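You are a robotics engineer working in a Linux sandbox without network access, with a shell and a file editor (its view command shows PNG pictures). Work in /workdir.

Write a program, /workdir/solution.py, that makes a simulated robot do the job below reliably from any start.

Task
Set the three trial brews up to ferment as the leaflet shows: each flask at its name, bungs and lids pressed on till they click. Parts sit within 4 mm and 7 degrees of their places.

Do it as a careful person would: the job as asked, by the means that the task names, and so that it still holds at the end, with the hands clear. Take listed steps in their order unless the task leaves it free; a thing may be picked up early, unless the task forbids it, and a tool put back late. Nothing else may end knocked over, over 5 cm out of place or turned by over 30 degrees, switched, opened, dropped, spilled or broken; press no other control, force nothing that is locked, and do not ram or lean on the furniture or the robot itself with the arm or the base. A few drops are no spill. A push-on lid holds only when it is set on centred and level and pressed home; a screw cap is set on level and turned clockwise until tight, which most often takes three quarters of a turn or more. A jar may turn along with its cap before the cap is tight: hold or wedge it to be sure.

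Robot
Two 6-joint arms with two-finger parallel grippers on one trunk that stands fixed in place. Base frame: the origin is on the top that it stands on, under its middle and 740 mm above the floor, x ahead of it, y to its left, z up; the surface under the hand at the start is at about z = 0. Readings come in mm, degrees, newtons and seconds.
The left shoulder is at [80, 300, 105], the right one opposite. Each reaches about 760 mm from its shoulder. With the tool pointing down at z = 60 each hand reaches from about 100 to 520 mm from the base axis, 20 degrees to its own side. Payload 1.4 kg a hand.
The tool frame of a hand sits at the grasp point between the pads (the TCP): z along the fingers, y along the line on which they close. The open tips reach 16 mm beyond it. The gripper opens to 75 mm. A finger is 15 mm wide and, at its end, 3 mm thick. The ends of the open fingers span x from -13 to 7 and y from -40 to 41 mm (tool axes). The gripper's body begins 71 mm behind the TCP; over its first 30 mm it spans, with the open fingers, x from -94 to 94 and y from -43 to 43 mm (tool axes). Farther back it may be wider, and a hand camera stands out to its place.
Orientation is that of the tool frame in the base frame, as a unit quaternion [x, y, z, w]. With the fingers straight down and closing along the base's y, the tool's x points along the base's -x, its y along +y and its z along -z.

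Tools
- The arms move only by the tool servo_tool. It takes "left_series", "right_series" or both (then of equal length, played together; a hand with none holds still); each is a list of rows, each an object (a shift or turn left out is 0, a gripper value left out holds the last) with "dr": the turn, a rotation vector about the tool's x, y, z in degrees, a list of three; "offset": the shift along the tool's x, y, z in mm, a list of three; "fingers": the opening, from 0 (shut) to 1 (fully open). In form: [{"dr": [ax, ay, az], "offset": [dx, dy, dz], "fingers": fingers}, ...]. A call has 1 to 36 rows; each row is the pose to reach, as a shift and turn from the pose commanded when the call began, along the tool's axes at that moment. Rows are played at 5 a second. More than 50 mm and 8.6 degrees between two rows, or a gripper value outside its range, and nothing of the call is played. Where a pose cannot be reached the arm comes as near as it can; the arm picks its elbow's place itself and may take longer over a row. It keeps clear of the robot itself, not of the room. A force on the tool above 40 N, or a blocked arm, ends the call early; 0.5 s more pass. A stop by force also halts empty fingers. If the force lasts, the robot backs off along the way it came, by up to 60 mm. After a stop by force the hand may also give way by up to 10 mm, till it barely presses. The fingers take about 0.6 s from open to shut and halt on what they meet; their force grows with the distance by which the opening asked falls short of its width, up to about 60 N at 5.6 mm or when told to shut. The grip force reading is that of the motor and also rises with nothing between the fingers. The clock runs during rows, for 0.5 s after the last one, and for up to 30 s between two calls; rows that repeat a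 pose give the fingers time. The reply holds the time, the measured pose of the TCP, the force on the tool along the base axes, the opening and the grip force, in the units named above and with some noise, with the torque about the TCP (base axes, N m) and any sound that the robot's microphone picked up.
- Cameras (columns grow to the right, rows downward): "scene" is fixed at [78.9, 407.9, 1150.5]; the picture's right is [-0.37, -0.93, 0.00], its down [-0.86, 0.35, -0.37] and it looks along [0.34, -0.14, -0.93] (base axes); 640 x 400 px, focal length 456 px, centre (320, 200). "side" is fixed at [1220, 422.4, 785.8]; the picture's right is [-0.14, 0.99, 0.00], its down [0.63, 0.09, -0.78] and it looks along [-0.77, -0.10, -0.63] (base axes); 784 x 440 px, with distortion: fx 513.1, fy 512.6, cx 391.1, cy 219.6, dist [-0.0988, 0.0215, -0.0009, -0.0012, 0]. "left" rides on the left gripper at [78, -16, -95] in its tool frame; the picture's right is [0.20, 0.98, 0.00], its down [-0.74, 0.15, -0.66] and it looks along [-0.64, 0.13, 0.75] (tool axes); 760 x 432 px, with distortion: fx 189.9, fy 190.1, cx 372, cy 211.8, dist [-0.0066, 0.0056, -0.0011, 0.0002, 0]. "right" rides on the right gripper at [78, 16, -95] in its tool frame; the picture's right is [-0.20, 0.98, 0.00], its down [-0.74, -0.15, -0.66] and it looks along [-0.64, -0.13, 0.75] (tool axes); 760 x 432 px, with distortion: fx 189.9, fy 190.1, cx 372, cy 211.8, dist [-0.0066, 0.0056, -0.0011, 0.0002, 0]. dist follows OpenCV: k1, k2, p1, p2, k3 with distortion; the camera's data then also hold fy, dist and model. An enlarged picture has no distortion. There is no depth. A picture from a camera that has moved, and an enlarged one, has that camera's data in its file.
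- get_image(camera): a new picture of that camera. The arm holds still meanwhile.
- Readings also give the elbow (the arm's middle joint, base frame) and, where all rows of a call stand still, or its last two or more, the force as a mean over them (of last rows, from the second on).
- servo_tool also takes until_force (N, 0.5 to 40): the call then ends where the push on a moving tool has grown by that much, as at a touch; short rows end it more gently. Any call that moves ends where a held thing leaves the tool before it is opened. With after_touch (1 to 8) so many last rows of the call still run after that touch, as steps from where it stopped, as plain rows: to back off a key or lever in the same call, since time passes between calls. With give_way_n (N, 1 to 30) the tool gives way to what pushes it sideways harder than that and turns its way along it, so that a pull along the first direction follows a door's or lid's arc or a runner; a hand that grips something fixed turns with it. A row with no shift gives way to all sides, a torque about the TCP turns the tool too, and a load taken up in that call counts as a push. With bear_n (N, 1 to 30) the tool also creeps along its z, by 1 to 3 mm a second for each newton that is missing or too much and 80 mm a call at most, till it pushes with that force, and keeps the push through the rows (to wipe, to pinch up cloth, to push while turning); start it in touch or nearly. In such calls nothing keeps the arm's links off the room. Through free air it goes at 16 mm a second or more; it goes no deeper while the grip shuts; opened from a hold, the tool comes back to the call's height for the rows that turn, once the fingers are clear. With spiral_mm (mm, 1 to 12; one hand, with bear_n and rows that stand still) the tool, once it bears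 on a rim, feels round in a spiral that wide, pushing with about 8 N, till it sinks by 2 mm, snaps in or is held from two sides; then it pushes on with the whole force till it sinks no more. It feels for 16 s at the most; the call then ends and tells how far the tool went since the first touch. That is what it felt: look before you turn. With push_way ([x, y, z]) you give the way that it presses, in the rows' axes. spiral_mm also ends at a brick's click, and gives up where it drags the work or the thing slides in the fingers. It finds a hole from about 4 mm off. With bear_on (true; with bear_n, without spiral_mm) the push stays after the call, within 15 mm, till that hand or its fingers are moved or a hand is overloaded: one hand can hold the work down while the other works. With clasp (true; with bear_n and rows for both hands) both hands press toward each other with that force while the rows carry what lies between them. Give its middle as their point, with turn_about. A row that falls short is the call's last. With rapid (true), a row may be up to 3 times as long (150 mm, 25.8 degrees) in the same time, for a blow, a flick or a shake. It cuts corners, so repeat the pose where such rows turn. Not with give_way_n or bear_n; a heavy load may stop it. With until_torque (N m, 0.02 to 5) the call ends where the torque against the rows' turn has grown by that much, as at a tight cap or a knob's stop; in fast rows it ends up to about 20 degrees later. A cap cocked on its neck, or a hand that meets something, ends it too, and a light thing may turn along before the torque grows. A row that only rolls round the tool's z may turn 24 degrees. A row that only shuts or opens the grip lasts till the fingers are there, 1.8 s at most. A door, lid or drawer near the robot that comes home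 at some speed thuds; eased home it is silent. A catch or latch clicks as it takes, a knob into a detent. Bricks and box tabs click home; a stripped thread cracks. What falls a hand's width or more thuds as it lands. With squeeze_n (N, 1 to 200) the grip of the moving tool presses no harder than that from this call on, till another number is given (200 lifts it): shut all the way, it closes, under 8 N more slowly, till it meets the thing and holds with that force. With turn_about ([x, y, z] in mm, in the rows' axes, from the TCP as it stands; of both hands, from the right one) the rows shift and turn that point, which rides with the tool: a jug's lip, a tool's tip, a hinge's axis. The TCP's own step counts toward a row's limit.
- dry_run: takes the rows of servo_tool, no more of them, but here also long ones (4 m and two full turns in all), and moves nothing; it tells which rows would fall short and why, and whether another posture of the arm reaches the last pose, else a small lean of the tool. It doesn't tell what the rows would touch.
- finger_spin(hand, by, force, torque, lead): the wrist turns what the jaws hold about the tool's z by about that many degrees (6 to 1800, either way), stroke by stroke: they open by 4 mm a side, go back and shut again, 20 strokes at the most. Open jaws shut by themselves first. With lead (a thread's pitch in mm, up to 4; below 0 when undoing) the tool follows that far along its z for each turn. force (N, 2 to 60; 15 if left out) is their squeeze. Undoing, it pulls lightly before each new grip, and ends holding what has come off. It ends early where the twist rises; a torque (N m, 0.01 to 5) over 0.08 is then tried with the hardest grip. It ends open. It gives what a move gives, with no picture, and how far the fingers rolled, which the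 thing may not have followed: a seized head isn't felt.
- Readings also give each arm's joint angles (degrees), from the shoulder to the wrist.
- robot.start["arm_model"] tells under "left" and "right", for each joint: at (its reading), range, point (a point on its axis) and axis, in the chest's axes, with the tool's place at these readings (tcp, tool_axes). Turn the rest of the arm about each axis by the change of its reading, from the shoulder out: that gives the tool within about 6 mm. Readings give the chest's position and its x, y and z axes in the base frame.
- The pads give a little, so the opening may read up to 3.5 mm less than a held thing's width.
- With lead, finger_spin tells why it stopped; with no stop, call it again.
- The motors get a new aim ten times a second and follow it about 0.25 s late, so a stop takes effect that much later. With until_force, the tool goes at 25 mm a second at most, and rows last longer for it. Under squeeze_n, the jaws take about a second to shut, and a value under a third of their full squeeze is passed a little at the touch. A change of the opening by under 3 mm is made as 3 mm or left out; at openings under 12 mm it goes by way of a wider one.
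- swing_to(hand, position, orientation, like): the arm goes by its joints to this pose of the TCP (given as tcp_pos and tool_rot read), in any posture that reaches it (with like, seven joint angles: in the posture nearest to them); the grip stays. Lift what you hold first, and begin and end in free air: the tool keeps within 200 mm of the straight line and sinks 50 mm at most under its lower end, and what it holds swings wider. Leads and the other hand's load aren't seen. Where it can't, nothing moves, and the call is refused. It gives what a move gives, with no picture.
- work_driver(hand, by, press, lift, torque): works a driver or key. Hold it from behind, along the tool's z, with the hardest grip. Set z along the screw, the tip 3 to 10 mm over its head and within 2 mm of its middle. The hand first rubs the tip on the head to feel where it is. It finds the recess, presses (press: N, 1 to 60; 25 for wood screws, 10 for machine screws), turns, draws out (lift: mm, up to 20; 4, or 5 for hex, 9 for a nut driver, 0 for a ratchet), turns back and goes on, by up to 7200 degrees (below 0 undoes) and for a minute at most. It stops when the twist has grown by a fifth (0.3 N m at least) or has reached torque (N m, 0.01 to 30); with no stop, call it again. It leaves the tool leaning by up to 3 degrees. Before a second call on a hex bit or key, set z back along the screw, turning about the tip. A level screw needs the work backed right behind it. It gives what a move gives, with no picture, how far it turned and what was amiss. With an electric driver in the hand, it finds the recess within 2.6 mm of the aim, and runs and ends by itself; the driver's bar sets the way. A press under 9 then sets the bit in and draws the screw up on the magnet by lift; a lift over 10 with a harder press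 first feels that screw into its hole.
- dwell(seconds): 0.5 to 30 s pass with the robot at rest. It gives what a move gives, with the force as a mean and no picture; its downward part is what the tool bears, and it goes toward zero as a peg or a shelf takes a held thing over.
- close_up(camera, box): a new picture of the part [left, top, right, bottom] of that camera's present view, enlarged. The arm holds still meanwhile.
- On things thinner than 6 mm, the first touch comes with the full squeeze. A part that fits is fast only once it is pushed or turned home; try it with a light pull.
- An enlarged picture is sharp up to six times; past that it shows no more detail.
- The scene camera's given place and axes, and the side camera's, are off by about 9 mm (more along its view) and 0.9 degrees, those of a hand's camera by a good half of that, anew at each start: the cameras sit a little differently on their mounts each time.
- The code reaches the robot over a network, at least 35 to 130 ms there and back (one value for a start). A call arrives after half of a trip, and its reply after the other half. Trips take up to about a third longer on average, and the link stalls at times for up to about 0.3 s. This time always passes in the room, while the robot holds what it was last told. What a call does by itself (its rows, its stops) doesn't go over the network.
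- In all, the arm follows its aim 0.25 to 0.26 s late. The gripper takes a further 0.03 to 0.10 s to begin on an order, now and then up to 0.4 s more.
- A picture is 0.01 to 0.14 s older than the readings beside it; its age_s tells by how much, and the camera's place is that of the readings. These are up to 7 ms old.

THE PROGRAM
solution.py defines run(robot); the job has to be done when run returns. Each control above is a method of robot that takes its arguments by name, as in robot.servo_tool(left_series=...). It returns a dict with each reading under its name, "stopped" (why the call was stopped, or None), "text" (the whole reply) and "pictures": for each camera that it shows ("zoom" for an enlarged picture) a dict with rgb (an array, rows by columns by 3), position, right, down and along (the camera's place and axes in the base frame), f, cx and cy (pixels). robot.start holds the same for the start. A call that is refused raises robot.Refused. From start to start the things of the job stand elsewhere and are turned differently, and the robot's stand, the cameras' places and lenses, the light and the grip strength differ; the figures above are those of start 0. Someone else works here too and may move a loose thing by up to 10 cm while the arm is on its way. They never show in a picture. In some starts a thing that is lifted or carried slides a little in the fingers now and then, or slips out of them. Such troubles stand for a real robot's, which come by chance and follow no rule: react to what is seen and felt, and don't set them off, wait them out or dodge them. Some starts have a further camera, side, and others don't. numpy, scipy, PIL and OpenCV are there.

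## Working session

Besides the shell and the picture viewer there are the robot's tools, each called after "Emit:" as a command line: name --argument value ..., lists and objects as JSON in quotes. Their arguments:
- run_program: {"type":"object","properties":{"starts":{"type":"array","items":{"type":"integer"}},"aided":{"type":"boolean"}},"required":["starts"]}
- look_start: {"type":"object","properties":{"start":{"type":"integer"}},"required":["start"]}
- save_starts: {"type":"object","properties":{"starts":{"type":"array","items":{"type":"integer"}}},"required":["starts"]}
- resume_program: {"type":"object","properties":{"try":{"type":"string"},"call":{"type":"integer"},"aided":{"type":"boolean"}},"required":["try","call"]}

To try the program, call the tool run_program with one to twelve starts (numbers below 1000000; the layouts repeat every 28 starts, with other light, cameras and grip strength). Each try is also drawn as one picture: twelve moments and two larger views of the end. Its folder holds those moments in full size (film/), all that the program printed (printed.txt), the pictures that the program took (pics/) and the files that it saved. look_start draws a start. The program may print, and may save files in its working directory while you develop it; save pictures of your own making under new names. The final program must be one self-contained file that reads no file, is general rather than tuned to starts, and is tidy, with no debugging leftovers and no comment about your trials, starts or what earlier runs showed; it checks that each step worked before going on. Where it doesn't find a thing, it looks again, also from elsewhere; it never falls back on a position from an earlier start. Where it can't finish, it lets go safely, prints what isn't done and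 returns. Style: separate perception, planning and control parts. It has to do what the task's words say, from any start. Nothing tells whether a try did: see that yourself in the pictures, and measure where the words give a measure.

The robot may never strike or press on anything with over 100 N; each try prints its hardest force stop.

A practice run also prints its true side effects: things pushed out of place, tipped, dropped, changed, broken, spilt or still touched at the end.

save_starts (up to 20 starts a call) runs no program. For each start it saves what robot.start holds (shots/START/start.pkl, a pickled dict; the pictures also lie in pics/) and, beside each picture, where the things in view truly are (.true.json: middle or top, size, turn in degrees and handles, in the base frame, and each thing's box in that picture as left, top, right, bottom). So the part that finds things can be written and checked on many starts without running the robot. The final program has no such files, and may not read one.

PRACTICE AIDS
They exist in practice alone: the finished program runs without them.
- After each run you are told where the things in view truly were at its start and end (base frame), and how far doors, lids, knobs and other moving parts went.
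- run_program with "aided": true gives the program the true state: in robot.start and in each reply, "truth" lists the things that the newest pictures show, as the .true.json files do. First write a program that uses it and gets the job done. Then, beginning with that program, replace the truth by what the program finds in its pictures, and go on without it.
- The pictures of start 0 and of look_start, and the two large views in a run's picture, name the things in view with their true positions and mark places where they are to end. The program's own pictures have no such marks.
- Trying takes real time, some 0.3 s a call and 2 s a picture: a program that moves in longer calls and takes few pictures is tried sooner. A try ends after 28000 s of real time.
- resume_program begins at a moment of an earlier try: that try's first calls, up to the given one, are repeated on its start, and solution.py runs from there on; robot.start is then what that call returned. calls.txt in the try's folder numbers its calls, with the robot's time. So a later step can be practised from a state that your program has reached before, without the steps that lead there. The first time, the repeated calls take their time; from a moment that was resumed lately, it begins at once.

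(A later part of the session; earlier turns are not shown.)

Emit:
run_program --starts '[4,5,7,9,12,14,18,19,20,21,45,36]' --aided true

```text
start 4: the program ran to its end; ended at 51 s after 59 calls; force stops 0; side effects: none; picture: runs/068_start4/film.png
truly, at the start (base frame, mm): flask stand middle [422.0, 279.0, 12.0], turned -139.0 degrees; cider flask middle [503.0, 597.0, 78.0], turned -121.0 degrees; plum wine flask middle [802.0, 369.0, 78.0], turned -110.0 degrees; ginger beer flask middle [646.0, 568.0, 78.0], turned -148.0 degrees; catch jar middle [688.0, 423.0, 58.0], turned -167.0 degrees; airlock cup middle [388.0, -49.0, 52.0], turned -163.0 degrees; airlock float middle [234.0, 262.0, 15.0], turned -157.0 degrees; airlock cup middle [322.0, -69.0, 52.0], turned -163.0 degrees; airlock float middle [174.0, 46.0, 15.0], turned -134.0 degrees; blow-off tube middle [264.0, -137.0, 88.0], turned 107.0 degrees; bored bung middle [396.0, 78.0, 14.0], turned -165.0 degrees; bored bung middle [257.0, 73.0, 14.0], turned -105.0 degrees; bored bung middle [142.0, -4.0, 14.0], turned -130.0 degrees; airlock lid middle [104.0, 110.0, 6.0], turned -133.0 degrees; airlock lid middle [-7.0, 102.0, 6.0], turned -146.0 degrees; airlock holder middle [317.0, -71.0, 35.0], turned -163.0 degrees
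truly, at the end (base frame, mm): flask stand middle [422.0, 279.0, 12.0], turned -139.0 degrees; cider flask middle [503.0, 597.0, 78.0], turned -121.0 degrees; plum wine flask middle [802.0, 369.0, 78.0], turned -110.0 degrees; ginger beer flask middle [646.0, 568.0, 78.0], turned -148.0 degrees; catch jar middle [688.0, 423.0, 58.0], turned -167.0 degrees; airlock cup middle [388.0, -49.0, 52.0], turned -163.0 degrees; airlock float middle [234.0, 262.0, 15.0], turned -157.0 degrees; airlock cup middle [322.0, -69.0, 52.0], turned -163.0 degrees; airlock float middle [174.0, 46.0, 15.0], turned -134.0 degrees; blow-off tube middle [264.0, -137.0, 88.0], turned 107.0 degrees; bored bung middle [396.0, 78.0, 14.0], turned -165.0 degrees; bored bung middle [257.0, 73.0, 14.0], turned -105.0 degrees; bored bung middle [142.0, -4.0, 14.0], turned -130.0 degrees; airlock lid middle [104.0, 110.0, 6.0], turned -133.0 degrees; airlock lid middle [-7.0, 102.0, 6.0], turned -146.0 degrees; airlock holder middle [317.0, -71.0, 35.0], turned -163.0 degrees
survey 57 shift [-2. -2.] []
Stopped, because there is no free way for the arm. Not in place: water (water), ginger (ginger), plum (plum), cider (cider), bung (ginger), bung (plum), bung (cider), cup (plum), cup (cider), float (plum), float (cider), lid (plum), lid (cider), tube (ginger).
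CI -125,-193,-8 PL -306,175,-8 GI -424,-77,-8 WA -450,60,-8 TUBE 283,204,-54/t1
placed 0 calls 59 sim 50 real 91 wait 78 ['57 park: there is no free way for the arm', '57 park: there is no free way for the arm', '57 park: there is no free way for the arm', '57 park: there is no free way for the arm', '57 park: there is no free way for the arm', '57 park: there is no free way for the arm', '57 park: there is no free way for the arm', '57 park: there is no free way for the arm']

start 5: the program ran to its end; ended at 965 s after 879 calls; force stops 0; side effects: none; picture: runs/068_start5/film.png
truly, at the start (base frame, mm): flask stand middle [396.0, 206.0, 12.0], turned -130.0 degrees; cider flask middle [571.0, 471.0, 78.0], turned -146.0 degrees; plum wine flask middle [724.0, 412.0, 78.0], turned -110.0 degrees; ginger beer flask middle [651.0, 568.0, 78.0], turned -127.0 degrees; catch jar middle [584.0, 229.0, 58.0], turned -140.0 degrees; airlock cup middle [338.0, -74.0, 52.0], turned -141.0 degrees; airlock float middle [173.0, 232.0, 15.0], turned -128.0 degrees; airlock cup middle [284.0, -118.0, 52.0], turned -141.0 degrees; airlock float middle [153.0, 147.0, 15.0], turned -101.0 degrees; blow-off tube middle [259.0, -198.0, 88.0], turned 134.0 degrees; bored bung middle [258.0, -22.0, 14.0], turned -147.0 degrees; bored bung middle [190.0, -42.0, 14.0], turned -135.0 degrees; bored bung middle [164.0, -107.0, 14.0], turned -155.0 degrees; airlock lid middle [55.0, 119.0, 6.0], turned -106.0 degrees; airlock lid middle [100.0, 48.0, 6.0], turned -96.0 degrees; airlock holder middle [280.0, -121.0, 35.0], turned -141.0 degrees
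truly, at the end (base frame, mm): flask stand middle [396.0, 206.0, 12.0], turned -130.0 degrees; cider flask middle [493.0, 311.0, 86.0], turned -179.0 degrees; plum wine flask middle [424.0, 232.0, 86.0], turned -150.0 degrees; ginger beer flask middle [357.0, 151.0, 86.0], turned -180.0 degrees; catch jar middle [300.0, 82.0, 66.0], turned -174.0 degrees; airlock cup middle [424.0, 232.0, 195.0], turned -48.0 degrees; airlock float middle [492.0, 311.0, 203.0], turned -141.0 degrees; airlock cup middle [493.0, 311.0, 195.0], turned -75.0 degrees; airlock float middle [424.0, 232.0, 203.0], turned 21.0 degrees; blow-off tube middle [331.0, 119.0, 140.0], turned -129.0 degrees; bored bung middle [493.0, 311.0, 161.0], turned -89.0 degrees; bored bung middle [424.0, 232.0, 161.0], turned -60.0 degrees; bored bung middle [357.0, 151.0, 161.0], turned -90.0 degrees; airlock lid middle [493.0, 311.0, 235.0], turned -41.0 degrees; airlock lid middle [424.0, 232.0, 235.0], turned 24.0 degrees; airlock holder middle [279.0, -119.0, 35.0], turned -141.0 degrees
survey 72 shift [-6.  5.] []
CI 2,1,0 b2,1,0 c2,1,0 f3,0,0 l2,1,0 PL 2,-1,0 b2,-1,0 c2,-1,0 f2,-1,0 l2,-1,0 GI 2,-1,0 b2,-1,0 WA 2,0,0 TUBE 0,0,-2/t5
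own ci 0.9,1.4 pl 1.4,-1.1 gi 0.7,-0.6 wa 1.9,-0.1
placed 14 calls 879 sim 965 real 1629 wait 1531 []

start 7: the program ran to its end; ended at 951 s after 857 calls; force stops 0; side effects: none; picture: runs/068_start7/film.png
truly, at the start (base frame, mm): flask stand middle [423.0, 269.0, 12.0], turned -139.0 degrees; cider flask middle [617.0, 469.0, 78.0], turned -120.0 degrees; plum wine flask middle [785.0, 401.0, 78.0], turned -116.0 degrees; ginger beer flask middle [745.0, 582.0, 78.0], turned -157.0 degrees; catch jar middle [675.0, 251.0, 58.0], turned -143.0 degrees; airlock cup middle [389.0, 19.0, 52.0], turned -113.0 degrees; airlock float middle [174.0, 215.0, 15.0], turned -165.0 degrees; airlock cup middle [362.0, -46.0, 52.0], turned -113.0 degrees; airlock float middle [149.0, 122.0, 15.0], turned -172.0 degrees; blow-off tube middle [377.0, -133.0, 88.0], turned 157.0 degrees; bored bung middle [290.0, 61.0, 14.0], turned -127.0 degrees; bored bung middle [206.0, -10.0, 14.0], turned -111.0 degrees; bored bung middle [164.0, -111.0, 14.0], turned -125.0 degrees; airlock lid middle [232.0, 111.0, 6.0], turned -114.0 degrees; airlock lid middle [156.0, 40.0, 6.0], turned -144.0 degrees; airlock holder middle [360.0, -50.0, 35.0], turned -113.0 degrees
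truly, at the end (base frame, mm): flask stand middle [423.0, 269.0, 12.0], turned -139.0 degrees; cider flask middle [534.0, 360.0, 86.0], turned -149.0 degrees; plum wine flask middle [457.0, 292.0, 86.0], turned -147.0 degrees; ginger beer flask middle [376.0, 222.0, 86.0], turned 142.0 degrees; catch jar middle [308.0, 163.0, 66.0], turned -161.0 degrees; airlock cup middle [534.0, 360.0, 195.0], turned -64.0 degrees; airlock float middle [534.0, 361.0, 203.0], turned -52.0 degrees; airlock cup middle [456.0, 293.0, 195.0], turned -2.0 degrees; airlock float middle [457.0, 293.0, 203.0], turned -43.0 degrees; blow-off tube middle [344.0, 195.0, 140.0], turned -139.0 degrees; bored bung middle [534.0, 360.0, 161.0], turned -149.0 degrees; bored bung middle [457.0, 292.0, 161.0], turned -57.0 degrees; bored bung middle [376.0, 222.0, 161.0], turned -38.0 degrees; airlock lid middle [534.0, 360.0, 235.0], turned -102.0 degrees; airlock lid middle [456.0, 293.0, 235.0], turned -89.0 degrees; airlock holder middle [355.0, -45.0, 35.0], turned -114.0 degrees
survey 64 shift [-2.  1.] []
CI 2,-2,0 b2,-2,0 c2,-2,0 f1,-3,0 l2,-2,0 PL -1,-1,0 b-1,-1,0 c-1,-2,0 f-1,-2,0 l-1,-2,0 GI 1,-1,0 b1,-1,0 WA 1,-1,0 TUBE -1,-2,-2/t5
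own ci 0.8,-1.4 pl -1.5,-1.4 gi 0.9,-1.0 wa 1.3,-0.9
placed 14 calls 857 sim 951 real 1602 wait 1506 []

start 9: the program ran to its end; ended at 918 s after 816 calls; force stops 0; side effects: none; picture: runs/068_start9/film.png
truly, at the start (base frame, mm): flask stand middle [451.0, 250.0, 12.0], turned -146.0 degrees; cider flask middle [589.0, 533.0, 78.0], turned -108.0 degrees; plum wine flask middle [784.0, 385.0, 78.0], turned -134.0 degrees; ginger beer flask middle [732.0, 520.0, 78.0], turned -124.0 degrees; catch jar middle [652.0, 429.0, 58.0], turned -151.0 degrees; airlock cup middle [435.0, 26.0, 52.0], turned -128.0 degrees; airlock float middle [228.0, 206.0, 15.0], turned -133.0 degrees; airlock cup middle [392.0, -29.0, 52.0], turned -128.0 degrees; airlock float middle [135.0, 124.0, 15.0], turned -109.0 degrees; blow-off tube middle [383.0, -117.0, 88.0], turned 142.0 degrees; bored bung middle [279.0, 47.0, 14.0], turned -130.0 degrees; bored bung middle [232.0, -10.0, 14.0], turned -126.0 degrees; bored bung middle [194.0, -86.0, 14.0], turned -155.0 degrees; airlock lid middle [139.0, 34.0, 6.0], turned -121.0 degrees; airlock lid middle [68.0, 71.0, 6.0], turned -129.0 degrees; airlock holder middle [389.0, -33.0, 35.0], turned -128.0 degrees
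truly, at the end (base frame, mm): flask stand middle [451.0, 250.0, 12.0], turned -146.0 degrees; cider flask middle [573.0, 327.0, 86.0], turned -99.0 degrees; plum wine flask middle [486.0, 268.0, 86.0], turned -180.0 degrees; ginger beer flask middle [402.0, 210.0, 86.0], turned 177.0 degrees; catch jar middle [325.0, 158.0, 66.0], turned 169.0 degrees; airlock cup middle [486.0, 268.0, 195.0], turned -27.0 degrees; airlock float middle [484.0, 268.0, 203.0], turned -61.0 degrees; airlock cup middle [573.0, 327.0, 195.0], turned -66.0 degrees; airlock float middle [572.0, 327.0, 203.0], turned 20.0 degrees; blow-off tube middle [366.0, 185.0, 142.0], turned -145.0 degrees; bored bung middle [486.0, 268.0, 161.0], turned -90.0 degrees; bored bung middle [573.0, 327.0, 161.0], turned -99.0 degrees; bored bung middle [402.0, 210.0, 161.0], turned -93.0 degrees; airlock lid middle [486.0, 268.0, 235.0], turned -67.0 degrees; airlock lid middle [573.0, 327.0, 235.0], turned -4.0 degrees; airlock holder middle [388.0, -32.0, 35.0], turned -129.0 degrees
survey 50 shift [-8.  0.] []
CI 1,-2,0 b1,-2,0 c1,-2,0 f2,-2,0 l1,-2,0 PL 1,-1,0 b1,-1,0 c1,-1,0 f3,-2,0 l1,-1,0 GI -2,0,0 b-2,0,0 WA 1,0,0 TUBE -2,0,0/t2
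own ci 1.0,-0.8 pl 1.0,-0.3 gi -1.4,-0.4 wa 1.4,0.2
placed 14 calls 816 sim 918 real 1498 wait 1406 ["409 take: the bung isn't where it was"]

start 12: the program ran to its end; ended at 1090 s after 907 calls; force stops 0; side effects: none; picture: runs/068_start12/film.png
truly, at the start (base frame, mm): flask stand middle [428.0, 236.0, 12.0], turned -136.0 degrees; cider flask middle [642.0, 435.0, 78.0], turned -135.0 degrees; plum wine flask middle [763.0, 335.0, 78.0], turned -118.0 degrees; ginger beer flask middle [758.0, 487.0, 78.0], turned -97.0 degrees; catch jar middle [559.0, 199.0, 58.0], turned -173.0 degrees; airlock cup middle [347.0, -10.0, 52.0], turned -103.0 degrees; airlock float middle [182.0, 109.0, 15.0], turned -130.0 degrees; airlock cup middle [331.0, -78.0, 52.0], turned -103.0 degrees; airlock float middle [85.0, 99.0, 15.0], turned -123.0 degrees; blow-off tube middle [360.0, -162.0, 88.0], turned 167.0 degrees; bored bung middle [230.0, 13.0, 14.0], turned -161.0 degrees; bored bung middle [179.0, -35.0, 14.0], turned -142.0 degrees; bored bung middle [131.0, -120.0, 14.0], turned -137.0 degrees; airlock lid middle [105.0, -15.0, 6.0], turned -105.0 degrees; airlock lid middle [25.0, -111.0, 6.0], turned -118.0 degrees; airlock holder middle [330.0, -83.0, 35.0], turned -103.0 degrees
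truly, at the end (base frame, mm): flask stand middle [428.0, 236.0, 12.0], turned -136.0 degrees; cider flask middle [534.0, 333.0, 86.0], turned -127.0 degrees; plum wine flask middle [459.0, 261.0, 86.0], turned -125.0 degrees; ginger beer flask middle [385.0, 188.0, 86.0], turned -127.0 degrees; catch jar middle [319.0, 124.0, 66.0], turned 164.0 degrees; airlock cup middle [459.0, 261.0, 195.0], turned -49.0 degrees; airlock float middle [457.0, 262.0, 203.0], turned -44.0 degrees; airlock cup middle [534.0, 334.0, 195.0], turned -40.0 degrees; airlock float middle [534.0, 334.0, 203.0], turned 6.0 degrees; blow-off tube middle [354.0, 158.0, 142.0], turned -137.0 degrees; bored bung middle [534.0, 333.0, 161.0], turned -127.0 degrees; bored bung middle [459.0, 261.0, 161.0], turned -125.0 degrees; bored bung middle [385.0, 188.0, 161.0], turned -127.0 degrees; airlock lid middle [459.0, 261.0, 235.0], turned 54.0 degrees; airlock lid middle [534.0, 334.0, 235.0], turned 58.0 degrees
survey 51 shift [-9. -3.] []
CI 1,-2,0 b1,-2,0 c1,-3,0 f1,-3,0 l1,-3,0 PL 0,-2,0 b0,-2,0 c0,-2,0 f1,-5,0 l0,-2,0 GI -1,-1,0 b-1,-1,0 WA 1,-1,0 TUBE -1,-1,0/t2
own ci 0.6,-1.6 pl 0.5,-1.5 gi -1.5,-2.5 wa 1.5,-0.9
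placed 14 calls 907 sim 1090 real 1753 wait 1662 []

start 14: the program ran to its end; ended at 935 s after 802 calls; force stops 0; side effects: none; picture: runs/068_start14/film.png
truly, at the start (base frame, mm): flask stand middle [431.0, 266.0, 12.0], turned -135.0 degrees; cider flask middle [484.0, 526.0, 78.0], turned -112.0 degrees; plum wine flask middle [620.0, 511.0, 78.0], turned -125.0 degrees; ginger beer flask middle [793.0, 542.0, 78.0], turned -123.0 degrees; catch jar middle [682.0, 307.0, 58.0], turned -109.0 degrees; airlock cup middle [327.0, 6.0, 52.0], turned -140.0 degrees; airlock float middle [211.0, 236.0, 15.0], turned -132.0 degrees; airlock cup middle [274.0, -40.0, 52.0], turned -140.0 degrees; airlock float middle [202.0, 133.0, 15.0], turned -116.0 degrees; blow-off tube middle [247.0, -124.0, 88.0], turned 130.0 degrees; bored bung middle [235.0, 90.0, 14.0], turned -134.0 degrees; bored bung middle [172.0, 30.0, 14.0], turned -139.0 degrees; bored bung middle [135.0, -57.0, 14.0], turned -156.0 degrees; airlock lid middle [49.0, 113.0, 6.0], turned -121.0 degrees; airlock lid middle [125.0, 82.0, 6.0], turned -169.0 degrees; airlock holder middle [270.0, -43.0, 35.0], turned -140.0 degrees
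truly, at the end (base frame, mm): flask stand middle [431.0, 266.0, 12.0], turned -135.0 degrees; cider flask middle [536.0, 364.0, 86.0], turned -144.0 degrees; plum wine flask middle [462.0, 290.0, 86.0], turned -159.0 degrees; ginger beer flask middle [387.0, 217.0, 86.0], turned 167.0 degrees; catch jar middle [323.0, 153.0, 66.0], turned -142.0 degrees; airlock cup middle [535.0, 364.0, 195.0], turned -86.0 degrees; airlock float middle [463.0, 291.0, 203.0], turned -170.0 degrees; airlock cup middle [462.0, 290.0, 195.0], turned -6.0 degrees; airlock float middle [533.0, 364.0, 203.0], turned -109.0 degrees; blow-off tube middle [358.0, 187.0, 140.0], turned -135.0 degrees; bored bung middle [462.0, 290.0, 161.0], turned -69.0 degrees; bored bung middle [387.0, 217.0, 161.0], turned -103.0 degrees; bored bung middle [536.0, 364.0, 161.0], turned -54.0 degrees; airlock lid middle [535.0, 364.0, 235.0], turned 53.0 degrees; airlock lid middle [462.0, 290.0, 235.0], turned -56.0 degrees; airlock holder middle [269.0, -42.0, 35.0], turned -139.0 degrees
survey 55 shift [-0. -7.] []
CI 1,-1,0 b1,-1,0 c2,-2,0 f4,-3,0 l2,-2,0 PL 1,-1,0 b1,-1,0 c1,-1,0 f0,-1,0 l1,-1,0 GI 1,-2,0 b1,-2,0 WA 1,-2,0 TUBE -1,-2,-2/t4
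own ci 0.9,-0.9 pl 0.9,-1.1 gi 0.9,-1.0 wa 1.9,-1.0
placed 14 calls 802 sim 935 real 1531 wait 1439 ["537 take: the float isn't where it was"]

start 18: the program ran to its end; ended at 1008 s after 886 calls; force stops 0; side effects: none; picture: runs/068_start18/film.png
truly, at the start (base frame, mm): flask stand middle [426.0, 295.0, 12.0], turned -125.0 degrees; cider flask middle [544.0, 593.0, 78.0], turned -131.0 degrees; plum wine flask middle [702.0, 459.0, 78.0], turned -153.0 degrees; ginger beer flask middle [672.0, 621.0, 78.0], turned -122.0 degrees; catch jar middle [708.0, 335.0, 58.0], turned -131.0 degrees; airlock cup middle [386.0, -43.0, 52.0], turned -170.0 degrees; airlock float middle [134.0, 234.0, 15.0], turned -147.0 degrees; airlock cup middle [317.0, -55.0, 52.0], turned -170.0 degrees; airlock float middle [162.0, 200.0, 15.0], turned -163.0 degrees; blow-off tube middle [251.0, -114.0, 88.0], turned 100.0 degrees; bored bung middle [264.0, 71.0, 14.0], turned -138.0 degrees; bored bung middle [192.0, 54.0, 14.0], turned -139.0 degrees; bored bung middle [108.0, -50.0, 14.0], turned -123.0 degrees; airlock lid middle [47.0, 143.0, 6.0], turned -161.0 degrees; airlock lid middle [101.0, 95.0, 6.0], turned -115.0 degrees; airlock holder middle [312.0, -55.0, 35.0], turned -170.0 degrees
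truly, at the end (base frame, mm): flask stand middle [426.0, 295.0, 12.0], turned -125.0 degrees; cider flask middle [512.0, 410.0, 86.0], turned -168.0 degrees; plum wine flask middle [452.0, 324.0, 86.0], turned 177.0 degrees; ginger beer flask middle [390.0, 238.0, 86.0], turned 159.0 degrees; catch jar middle [338.0, 165.0, 66.0], turned -159.0 degrees; airlock cup middle [453.0, 324.0, 195.0], turned -50.0 degrees; airlock float middle [512.0, 410.0, 203.0], turned -54.0 degrees; airlock cup middle [513.0, 410.0, 195.0], turned -91.0 degrees; airlock float middle [454.0, 325.0, 203.0], turned -175.0 degrees; blow-off tube middle [366.0, 204.0, 140.0], turned -125.0 degrees; bored bung middle [390.0, 238.0, 161.0], turned -111.0 degrees; bored bung middle [452.0, 324.0, 161.0], turned -93.0 degrees; bored bung middle [512.0, 410.0, 161.0], turned 12.0 degrees; airlock lid middle [513.0, 410.0, 235.0], turned -7.0 degrees; airlock lid middle [453.0, 324.0, 235.0], turned 19.0 degrees; airlock holder middle [312.0, -53.0, 35.0], turned -171.0 degrees
survey 72 shift [-8. -7.] [('float', [28.0, -33.0], -89)]
CI 1,-2,0 b1,-2,0 c1,-1,0 f1,-2,0 l1,-1,0 PL 1,-1,0 b1,-1,0 c1,-1,0 f-1,0,0 l1,-1,0 GI 2,-3,0 b2,-3,0 WA 2,-4,0 TUBE 0,-3,-2/t5
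own ci 1.3,-1.1 pl 0.8,-0.9 gi -0.7,-0.6 wa 2.2,-1.1
placed 14 calls 886 sim 1008 real 1675 wait 1581 ['94 put: the float has been moved']

start 19: the program ran to its end; ended at 986 s after 907 calls; force stops 0; side effects: none; picture: runs/068_start19/film.png
truly, at the start (base frame, mm): flask stand middle [413.0, 319.0, 12.0], turned -125.0 degrees; cider flask middle [611.0, 535.0, 78.0], turned -140.0 degrees; plum wine flask middle [735.0, 504.0, 78.0], turned -129.0 degrees; ginger beer flask middle [599.0, 665.0, 78.0], turned -120.0 degrees; catch jar middle [634.0, 226.0, 58.0], turned -102.0 degrees; airlock cup middle [292.0, -25.0, 52.0], turned -99.0 degrees; airlock float middle [276.0, 113.0, 15.0], turned -115.0 degrees; airlock cup middle [282.0, -95.0, 52.0], turned -99.0 degrees; airlock float middle [155.0, 279.0, 15.0], turned -108.0 degrees; blow-off tube middle [317.0, -176.0, 88.0], turned 171.0 degrees; bored bung middle [371.0, 19.0, 14.0], turned -159.0 degrees; bored bung middle [195.0, 67.0, 14.0], turned -156.0 degrees; bored bung middle [129.0, -40.0, 14.0], turned -153.0 degrees; airlock lid middle [53.0, 143.0, 6.0], turned -165.0 degrees; airlock lid middle [97.0, 48.0, 6.0], turned -173.0 degrees; airlock holder middle [281.0, -100.0, 35.0], turned -99.0 degrees
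truly, at the end (base frame, mm): flask stand middle [413.0, 319.0, 12.0], turned -125.0 degrees; cider flask middle [500.0, 434.0, 86.0], turned -124.0 degrees; plum wine flask middle [441.0, 347.0, 86.0], turned -164.0 degrees; ginger beer flask middle [379.0, 263.0, 86.0], turned -162.0 degrees; catch jar middle [327.0, 189.0, 66.0], turned -118.0 degrees; airlock cup middle [441.0, 348.0, 195.0], turned -31.0 degrees; airlock float middle [441.0, 348.0, 203.0], turned -100.0 degrees; airlock cup middle [501.0, 434.0, 195.0], turned -50.0 degrees; airlock float middle [500.0, 435.0, 203.0], turned -33.0 degrees; blow-off tube middle [355.0, 229.0, 141.0], turned -126.0 degrees; bored bung middle [500.0, 434.0, 161.0], turned -34.0 degrees; bored bung middle [441.0, 347.0, 161.0], turned -74.0 degrees; bored bung middle [379.0, 263.0, 161.0], turned -72.0 degrees; airlock lid middle [501.0, 434.0, 235.0], turned -15.0 degrees; airlock lid middle [441.0, 348.0, 235.0], turned -38.0 degrees; airlock holder middle [279.0, -95.0, 35.0], turned -99.0 degrees
survey 51 shift [-2.  5.] []
CI 1,-1,0 b1,-1,0 c0,0,0 f0,-1,0 l0,0,0 PL 1,1,0 b1,1,0 c0,0,0 f0,0,0 l0,0,0 GI 0,-2,0 b0,-2,0 WA 1,-2,0 TUBE -2,-2,-1/t4
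own ci 1.5,-0.3 pl 1.3,0.8 gi -0.7,-0.2 wa 2.1,-0.9
placed 14 calls 907 sim 986 real 1568 wait 1473 ['189 glide: stopped (left hand): the held thing left the tool; the commanded pose ', '758 glide: out of reach, approached as far as the arm can: row 2 (row 2: the arm ', '766 glide: out of reach, approached as far as the arm can: row 3 (row 3: the arm ']

start 20: the program ran to its end; ended at 755 s after 763 calls; force stops 0; side effects: none; picture: runs/068_start20/film.png
truly, at the start (base frame, mm): flask stand middle [434.0, 287.0, 12.0], turned -117.0 degrees; cider flask middle [655.0, 473.0, 78.0], turned -126.0 degrees; plum wine flask middle [802.0, 350.0, 78.0], turned -110.0 degrees; ginger beer flask middle [562.0, 566.0, 78.0], turned -173.0 degrees; catch jar middle [712.0, 397.0, 58.0], turned -164.0 degrees; airlock cup middle [318.0, -39.0, 52.0], turned -125.0 degrees; airlock float middle [339.0, 45.0, 15.0], turned -166.0 degrees; airlock cup middle [278.0, -96.0, 52.0], turned -125.0 degrees; airlock float middle [137.0, 202.0, 15.0], turned -110.0 degrees; blow-off tube middle [274.0, -185.0, 88.0], turned 145.0 degrees; bored bung middle [422.0, 50.0, 14.0], turned -168.0 degrees; bored bung middle [226.0, -8.0, 14.0], turned -126.0 degrees; bored bung middle [156.0, -69.0, 14.0], turned -123.0 degrees; airlock lid middle [117.0, 131.0, 6.0], turned -124.0 degrees; airlock lid middle [95.0, -4.0, 6.0], turned -130.0 degrees; airlock holder middle [275.0, -100.0, 35.0], turned -125.0 degrees
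truly, at the end (base frame, mm): flask stand middle [434.0, 287.0, 12.0], turned -117.0 degrees; cider flask middle [504.0, 415.0, 86.0], turned -135.0 degrees; plum wine flask middle [455.0, 319.0, 86.0], turned -127.0 degrees; ginger beer flask middle [407.0, 225.0, 86.0], turned 122.0 degrees; catch jar middle [367.0, 145.0, 66.0], turned 140.0 degrees; airlock cup middle [315.0, -35.0, 52.0], turned -116.0 degrees; airlock float middle [339.0, 45.0, 15.0], turned -166.0 degrees; airlock cup middle [277.0, -95.0, 52.0], turned -124.0 degrees; airlock float middle [137.0, 202.0, 15.0], turned -110.0 degrees; blow-off tube middle [275.0, -183.0, 88.0], turned 146.0 degrees; bored bung middle [504.0, 415.0, 161.0], turned -135.0 degrees; bored bung middle [407.0, 225.0, 161.0], turned -58.0 degrees; bored bung middle [455.0, 319.0, 161.0], turned -37.0 degrees; airlock lid middle [117.0, 131.0, 6.0], turned -124.0 degrees; airlock lid middle [95.0, -4.0, 6.0], turned -130.0 degrees; airlock holder middle [274.0, -99.0, 35.0], turned -124.0 degrees
survey 57 shift [ 0. -6.] []
Stopped, because the cup isn't where it was. Not in place: cup (plum), cup (cider), float (plum), float (cider), lid (plum), lid (cider), tube (ginger).
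CI -1,-2,0 b-1,-2,0 PL 2,-2,0 b2,-2,0 GI 3,-2,0 b3,-2,0 WA 2,-1,0 TUBE 382,66,-54/t1
own ci 1.1,-0.5 pl 1.6,-1.1 gi 2.0,-1.0 wa 2.1,-1.3
placed 7 calls 763 sim 755 real 1368 wait 1278 ['77 glide: stopped in row 7 (left hand): the held thing left the tool; the comman', '212 glide: stopped (left hand): the held thing left the tool; the commanded pose ', "580 take: the cup isn't where it was", "592 put: the cup isn't where it was", "599 put: the cup isn't where it was", "606 put: the cup isn't where it was", "632 put: the cup doesn't come to rest over its place", "671 take: the cup isn't where it was"]

start 21: the program ran to its end; ended at 1070 s after 899 calls; force stops 0; side effects: none; picture: runs/068_start21/film.png
truly, at the start (base frame, mm): flask stand middle [408.0, 217.0, 12.0], turned -133.0 degrees; cider flask middle [444.0, 459.0, 78.0], turned -122.0 degrees; plum wine flask middle [719.0, 386.0, 78.0], turned -145.0 degrees; ginger beer flask middle [612.0, 507.0, 78.0], turned -125.0 degrees; catch jar middle [643.0, 275.0, 58.0], turned -151.0 degrees; airlock cup middle [419.0, -5.0, 52.0], turned -144.0 degrees; airlock float middle [153.0, 110.0, 15.0], turned -149.0 degrees; airlock cup middle [362.0, -46.0, 52.0], turned -144.0 degrees; airlock float middle [196.0, 156.0, 15.0], turned -133.0 degrees; blow-off tube middle [328.0, -128.0, 88.0], turned 126.0 degrees; bored bung middle [226.0, 30.0, 14.0], turned -151.0 degrees; bored bung middle [194.0, -39.0, 14.0], turned -150.0 degrees; bored bung middle [170.0, -117.0, 14.0], turned -115.0 degrees; airlock lid middle [86.0, 124.0, 6.0], turned -134.0 degrees; airlock lid middle [61.0, -120.0, 6.0], turned -151.0 degrees; airlock holder middle [358.0, -49.0, 35.0], turned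 -144.0 degrees
truly, at the end (base frame, mm): flask stand middle [408.0, 217.0, 12.0], turned -133.0 degrees; cider flask middle [510.0, 319.0, 86.0], turned -144.0 degrees; plum wine flask middle [440.0, 245.0, 86.0], turned -155.0 degrees; ginger beer flask middle [367.0, 165.0, 86.0], turned 138.0 degrees; catch jar middle [306.0, 99.0, 66.0], turned 179.0 degrees; airlock cup middle [440.0, 245.0, 195.0], turned -47.0 degrees; airlock float middle [439.0, 245.0, 203.0], turned -57.0 degrees; airlock cup middle [510.0, 318.0, 195.0], turned -28.0 degrees; airlock float middle [511.0, 319.0, 203.0], turned -131.0 degrees; blow-off tube middle [338.0, 135.0, 140.0], turned -133.0 degrees; bored bung middle [367.0, 165.0, 161.0], turned -132.0 degrees; bored bung middle [510.0, 319.0, 161.0], turned -54.0 degrees; bored bung middle [440.0, 245.0, 161.0], turned -65.0 degrees; airlock lid middle [510.0, 318.0, 235.0], turned -78.0 degrees; airlock lid middle [440.0, 245.0, 235.0], turned -23.0 degrees
survey 50 shift [-4. -0.] []
CI 1,-1,0 b1,-1,0 c2,0,0 f0,0,0 l2,0,0 PL -2,-2,0 b-2,-2,0 c-2,-2,0 f-2,-2,0 l-2,-2,0 GI 1,-1,0 b1,-1,0 WA 1,0,0 TUBE -1,-1,-2/t5
own ci 0.8,0.7 pl 0.0,-0.9 gi -1.5,-1.3 wa 1.1,-1.2
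placed 14 calls 899 sim 1070 real 1679 wait 1584 ["632 take: the float isn't where it was"]

start 45: the program ran to its end; ended at 1487 s after 1696 calls; force stops 0; side effects: none; picture: runs/068_start45/film.png
truly, at the start (base frame, mm): flask stand middle [443.0, 260.0, 12.0], turned -142.0 degrees; cider flask middle [671.0, 480.0, 78.0], turned -132.0 degrees; plum wine flask middle [822.0, 337.0, 78.0], turned -140.0 degrees; ginger beer flask middle [706.0, 590.0, 78.0], turned -168.0 degrees; catch jar middle [693.0, 275.0, 58.0], turned -141.0 degrees; airlock cup middle [402.0, -63.0, 52.0], turned -157.0 degrees; airlock float middle [200.0, 204.0, 15.0], turned -129.0 degrees; airlock cup middle [337.0, -90.0, 52.0], turned -157.0 degrees; airlock float middle [172.0, 88.0, 15.0], turned -118.0 degrees; blow-off tube middle [286.0, -162.0, 88.0], turned 113.0 degrees; bored bung middle [269.0, 61.0, 14.0], turned -161.0 degrees; bored bung middle [223.0, 6.0, 14.0], turned -154.0 degrees; bored bung middle [177.0, -71.0, 14.0], turned -126.0 degrees; airlock lid middle [108.0, 53.0, 6.0], turned -116.0 degrees; airlock lid middle [49.0, 107.0, 6.0], turned -125.0 degrees; airlock holder middle [333.0, -92.0, 35.0], turned -157.0 degrees
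truly, at the end (base frame, mm): flask stand middle [443.0, 260.0, 12.0], turned -142.0 degrees; cider flask middle [560.0, 345.0, 86.0], turned -174.0 degrees; plum wine flask middle [600.0, 123.0, 35.0], turned 105.0 degrees; ginger beer flask middle [394.0, 217.0, 86.0], turned 161.0 degrees; catch jar middle [322.0, 161.0, 66.0], turned -165.0 degrees; airlock cup middle [365.0, -125.0, 17.0], turned 131.0 degrees; airlock float middle [200.0, 204.0, 15.0], turned -129.0 degrees; airlock cup middle [329.0, -83.0, 52.0], turned -153.0 degrees; airlock float middle [172.0, 88.0, 15.0], turned -118.0 degrees; blow-off tube middle [283.0, -160.0, 88.0], turned 117.0 degrees; bored bung middle [560.0, 345.0, 161.0], turned -174.0 degrees; bored bung middle [675.0, 143.0, 34.0], turned 106.0 degrees; bored bung middle [394.0, 217.0, 161.0], turned -109.0 degrees; airlock lid middle [108.0, 53.0, 6.0], turned -116.0 degrees; airlock lid middle [49.0, 107.0, 6.0], turned -125.0 degrees; airlock holder middle [324.0, -85.0, 35.0], turned -152.0 degrees
survey 50 shift [-5. -5.] []
Stopped, because the cup doesn't come to rest over its place. Not in place: cup (plum), cup (cider), float (plum), float (cider), lid (plum), lid (cider), tube (ginger).
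CI 0,-1,0 b0,-1,0 PL 1,199,-50/t90 GI 0,-2,0 b0,-2,0 WA 1,-2,0 TUBE 276,226,-54/t1
own ci 0.5,-0.9 pl 0.9,-0.7 gi 0.1,-1.4 wa 2.3,-1.5
placed 7 calls 1696 sim 1487 real 2828 wait 2627 ["205 put: the plum can't be set down as it is held", "205 put: the plum can't be set down as it is held", "205 put: the plum can't be set down as it is held", "480 confirm: the bung doesn't sit as it should", "514 confirm: the plum isn't where it was", "749 find: the plum can't be found", "797 confirm: the bung doesn't sit as it should", "922 put: the bung isn't where it was"]

start 36: the program ran to its end; ended at 1113 s after 1016 calls; force stops 0; side effects: none; picture: runs/068_start36/film.png
truly, at the start (base frame, mm): flask stand middle [424.0, 247.0, 12.0], turned -144.0 degrees; cider flask middle [610.0, 432.0, 78.0], turned -139.0 degrees; plum wine flask middle [736.0, 349.0, 78.0], turned -131.0 degrees; ginger beer flask middle [717.0, 500.0, 78.0], turned -138.0 degrees; catch jar middle [615.0, 239.0, 58.0], turned -108.0 degrees; airlock cup middle [424.0, -19.0, 52.0], turned -142.0 degrees; airlock float middle [291.0, 34.0, 15.0], turned -166.0 degrees; airlock cup middle [369.0, -63.0, 52.0], turned -142.0 degrees; airlock float middle [254.0, 67.0, 15.0], turned -126.0 degrees; blow-off tube middle [340.0, -147.0, 88.0], turned 129.0 degrees; bored bung middle [235.0, 10.0, 14.0], turned -148.0 degrees; bored bung middle [206.0, -117.0, 14.0], turned -153.0 degrees; bored bung middle [131.0, -87.0, 14.0], turned -140.0 degrees; airlock lid middle [61.0, 79.0, 6.0], turned -167.0 degrees; airlock lid middle [140.0, 24.0, 6.0], turned -168.0 degrees; airlock holder middle [365.0, -66.0, 35.0], turned -142.0 degrees
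truly, at the end (base frame, mm): flask stand middle [424.0, 247.0, 12.0], turned -144.0 degrees; cider flask middle [544.0, 326.0, 86.0], turned -157.0 degrees; plum wine flask middle [457.0, 266.0, 86.0], turned -177.0 degrees; ginger beer flask middle [372.0, 205.0, 86.0], turned 158.0 degrees; catch jar middle [299.0, 153.0, 66.0], turned -131.0 degrees; airlock cup middle [457.0, 266.0, 195.0], turned -35.0 degrees; airlock float middle [458.0, 266.0, 203.0], turned -146.0 degrees; airlock cup middle [544.0, 327.0, 195.0], turned -59.0 degrees; airlock float middle [544.0, 328.0, 203.0], turned -115.0 degrees; blow-off tube middle [338.0, 181.0, 140.0], turned -143.0 degrees; bored bung middle [544.0, 326.0, 161.0], turned -67.0 degrees; bored bung middle [457.0, 266.0, 161.0], turned -87.0 degrees; bored bung middle [372.0, 205.0, 161.0], turned -112.0 degrees; airlock lid middle [544.0, 327.0, 235.0], turned -24.0 degrees; airlock lid middle [457.0, 266.0, 235.0], turned -93.0 degrees; airlock holder middle [360.0, -60.0, 35.0], turned -145.0 degrees
survey 50 shift [6. 5.] []
CI 1,1,0 b1,1,0 c1,0,0 f0,-1,0 l1,0,0 PL 2,-2,0 b2,-2,0 c2,-2,0 f1,-1,0 l2,-2,0 GI 2,-3,0 b2,-3,0 WA 1,-3,0 TUBE 0,-3,-2/t6
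own ci -0.0,-0.6 pl 1.2,-1.2 gi 3.5,-3.4 wa 2.0,0.1
placed 14 calls 1016 sim 1112 real 1913 wait 1806 ['903 put: the tube catches on the way in']
```

```bash
cd /workdir; cut -c1-130 runs/068_start4/log.txt | grep -v "round\| miss " | head -80 | tail -32; echo; cut -c1-130 runs/068_start20/log.txt | grep -v "round" | sed -n '/checkpoint.*placed 7/,$p' | head -90
```

```text
 [47] fit leaflet [764. 331.] (0.07, 41)
 [47] fit leaflet [764. 331.] (0.12, 75)
 [48] fit leaflet [392. 103.] (0.15, 131)
 [48] fit leaflet [392. 103.] (0.16, 128)
 missing ['leaflet']
 [50 t35] park L 0.44
 [51 t40] park R 0.00
 [54] fit leaflet [672. 101.] (0.46, 116)
 [54] fit leaflet [672. 101.] (0.47, 117)
 missing []
== checkpoint 57 placed 0 real 83 wait 74
[57 t42] place water:wa ginger:gi plum:pl cider:ci
 chose ('water', 'water') 1.03 [686.8 421.8]
 [57 t42] park R 1.22
  FAIL park there is no free way for the arm
[57 t42] recover there is no free way for the arm
[57 t42] place water:wa ginger:gi plum:pl cider:ci
 chose ('water', 'water') 1.03 [686.8 421.8]
 [57 t42] park R 1.22
  FAIL park there is no free way for the arm
[57 t42] recover there is no free way for the arm
[57 t42] place water:wa ginger:gi plum:pl cider:ci
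 chose ('water', 'water') 1.03 [686.8 421.8]
 [57 t42] park R 1.22
  FAIL park there is no free way for the arm
[57 t42] recover there is no free way for the arm
[57 t42] place water:wa ginger:gi plum:pl cider:ci
 chose ('water', 'water') 1.03 [686.8 421.8]
 [57 t42] park R 1.22
  FAIL park there is no free way for the arm
[57 t42] recover there is no free way for the arm
[57 t42] place water:wa ginger:gi plum:pl cider:ci

== checkpoint 560 placed 7 real 1017 wait 951
[560 t587] place cup:pl cup:ci
 chose ('cup', 'plum') 1.02 [316.2 -43.3]
 [560 t587] park R 1.22
 [560 t587] take L cup h-88/p35
  [567] left cup 66/66 at [-75.5   0.1  10.1] tilt 0.1
  [568] glide miss [-1.6  1.  -0.5] z 85.0
  [569] come_in miss [-2.3  1.1  0.3] z 72.6
  [570] left cup 51/49 at [-75.5   0.1  10.1] tilt 0.1
  [571] come_in miss [ 0.2  0.3 -1. ] z 71.4
  [572] left cup 50/49 at [-75.5   0.1  10.1] tilt 0.1
  [573] come_in miss [ 0.3  0.1 -0.1] z 72.2
  [574] left cup 51/51 at [-75.5   0.1  10.1] tilt 0.1
  [575] shut 31.9 16.6
  [576] left cup 54/54 at [33.1  0.2 50.6] tilt 0.8 w 31.9
  [577] glide miss [-0.2  0.2 -6. ] z 80.8
  [578] left holder 52/52 at [ 272.  -104.6    0.2] tilt 0.0
  [579] left cup NO 46/46 at [33.1  0.2 50.6] tilt 0.4 w 31.9
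  [580] left cup NO 47/47 at [33.1  0.2 50.6] tilt 0.4 w 31.9
  FAIL take the cup isn't where it was
 [580 t610] recover the cup isn't where it was
  [581] glide miss [ 0.3  0.8 -3.5] z 122.6
 [581 t613] put L on bung
  leaving 0.87 h1/p34
  strayed scene [('lid', array([92., -7.]))]
  [583] scene lid NO 26/27 off [-326.6 -359.1 -153.8] tilt [ 0. -0.]
  [585] fit lid [ 85. -15.] (0.26, 63)
  again scene lid False [92.3 -6.6]
  [590] side bung 86/86 off [-1.3  1.2 41.6] tilt [0.8 0.2] w 31.9
  [591] left bung 85/85, cup NO 38/40 off [-1.4  1.3 41.5] tilt [0.8 0.2] w 31.9
  [592] left cup NO 38/46 off [-1.4  1.3 41.5] tilt [0.8 0.2] w 31.9
  true [('stand', [434, 287, 12], -117, 0), ('flask', [455, 319, 86], -127, 0), ('k cup', [455, 320, 236], -35, 2), (' bung', [455
  FAIL put the cup isn't where it was
 [592 t620] recover the cup isn't where it was
 [592 t620] put L on bung
  leaving 0.88 h1/p34
  [597] side bung 86/87 off [-0.2  1.3 42.3] tilt [0.5 0.2] w 31.9
  [598] left bung 86/86, cup NO 35/44 off [-0.3  1.3 42.3] tilt [0.4 0.2] w 31.9
  [599] left cup NO 44/45 off [-0.3  1.2 42.3] tilt [0.5 0.2] w 31.9
  true [('stand', [434, 287, 12], -117, 0), ('flask', [455, 319, 86], -127, 0), ('k cup', [456, 321, 236], -35, 1), (' bung', [455
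  FAIL put the cup isn't where it was
 [599 t622] recover the cup isn't where it was
 [599 t622] put L on bung
  leaving 0.88 h1/p34
  [604] side bung 87/87 off [-0.3  0.1 42.5] tilt [0.3 0.2] w 31.9
  [605] left bung 87/87, cup NO 36/42 off [-0.3  0.2 42.4] tilt [0.3 0.2] w 31.9
  [606] left cup NO 45/45 off [-0.3  0.2 42.4] tilt [0.3 0.2] w 31.9
  true [('stand', [434, 287, 12], -117, 0), ('flask', [455, 319, 86], -127, 0), ('k cup', [456, 319, 236], -35, 1), (' bung', [455
  FAIL put the cup isn't where it was
[606 t625] recover the cup isn't where it was
leaving 0.74 h-95/p34
[606 t625] put L on holder
 leaving 0.74 h-95/p34
 [612] scene holder NO 38/38 off [-3.4 -1.9 42.4] tilt [0.3 0.2] w 31.9
 [613] side holder 68/67, cup 66/67 off [-2.7 -2.3 41.8] tilt [0.8 0.4] w 31.9
 [614] left holder 45/46, cup NO 41/45 off [-2.7 -2.4 41.8] tilt [0.8 0.4] w 31.9
 [615] side cup 57/58 off [-2.8 -2.4 41.8] tilt [1.  0.6] w 31.9
 [616] come_in miss [-2.8  2.9 -1.5] z 105.8
 [617] left holder 45/45, cup NO 43/44 off [-4.8 -3.4 34.8] tilt [0.3 0.2] w 31.9
 [618] side cup 62/61 off [-4.6 -3.5 34.7] tilt [0.4 0.3] w 31.9
 [619] come_in miss [ 0.2 -0.2 -0.1] z 100.6
 [620] left holder 45/45, cup 45/50 off [-1.4  0.1 28.7] tilt [ 1.  -0.3] w 31.9
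 [621] come_in miss [ 1.   0.1 -2.2] z 98.2
 [622] left holder 46/45, cup 52/50 off [-1.9  0.7 26.7] tilt [-0.  -0.1] w 31.9
 [623] come_in miss [ 0.3  0.4 -0.8] z 100.9
 [624] left holder 43/45, cup 51/51 off [-2.3 -0.1 29. ] tilt [ 0.3 -0. ] w 31.9
 [625] come_in miss [-0.5  0.3 -0.5] z 100.2
 [626] left holder 47/47, cup 50/50 off [-2.3 -1.4 28.7] tilt [-0.1  0.1] w 31.9
 [627] come_in miss [1.7 0.9 0.7] z 100.7
 [628] left holder 46/46, cup 52/50 off [-3.   1.  28.9] tilt [-0.1 -0.1] w 31.9
 [629] come_in miss [-1.2 -0.1  0.8] z 101.2
 [630] left holder 45/46, cup 50/45 off [-1.8 -1.6 29.6] tilt [-0.2  0.1] w 31.9
 [631] come_in miss [ 0.9  0.1 -0.3] z 100.4
 [632] left holder 46/47, cup 52/53 off [-2.3  1.2 28.6] tilt [ 0.1 -0.3] w 31.9
 true [('k cup', [318, -35, 81], -131, 1)]
 FAIL put the cup doesn't come to rest over its place
[632 t652] recover the cup doesn't come to rest over its place
leaving 0.69 h-80/p36
[632 t652] put L on holder
 leaving 0.69 h-80/p36
 [637] scene holder NO 40/40 off [-3.3 -0.2 42.1] tilt [0.5 0. ] w 31.9
 [638] side holder 68/68, cup 67/70 off [-3.1 -0.4 41.9] tilt [0.5 0.1] w 31.9
 [639] left holder 51/50, cup NO 42/42 off [-3.  -0.5 42. ] tilt [0.4 0.1] w 31.9
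 [640] side cup 63/59 off [-3.1 -0.5 42. ] tilt [0.4 0.2] w 31.9
 [641] come_in miss [-0.7  2.9 -1.7] z 106.1
 [642] left holder 50/50, cup NO 47/47 off [-5.  -1.5 34.3] tilt [0.2 0.4] w 31.9
 [643] side cup 57/61 off [-4.9 -1.6 34.2] tilt [0.2 0.5] w 31.9
 [644] come_in miss [-0.6  0.9 -0.5] z 101.0
 [645] left holder 52/52, cup NO 44/48 off [-3.1 -0.  29.2] tilt [ 0.3 -0.4] w 31.9
 [646] side cup 56/50 off [-3.1 -0.1 29.2] tilt [ 0.2 -0.3] w 31.9
```

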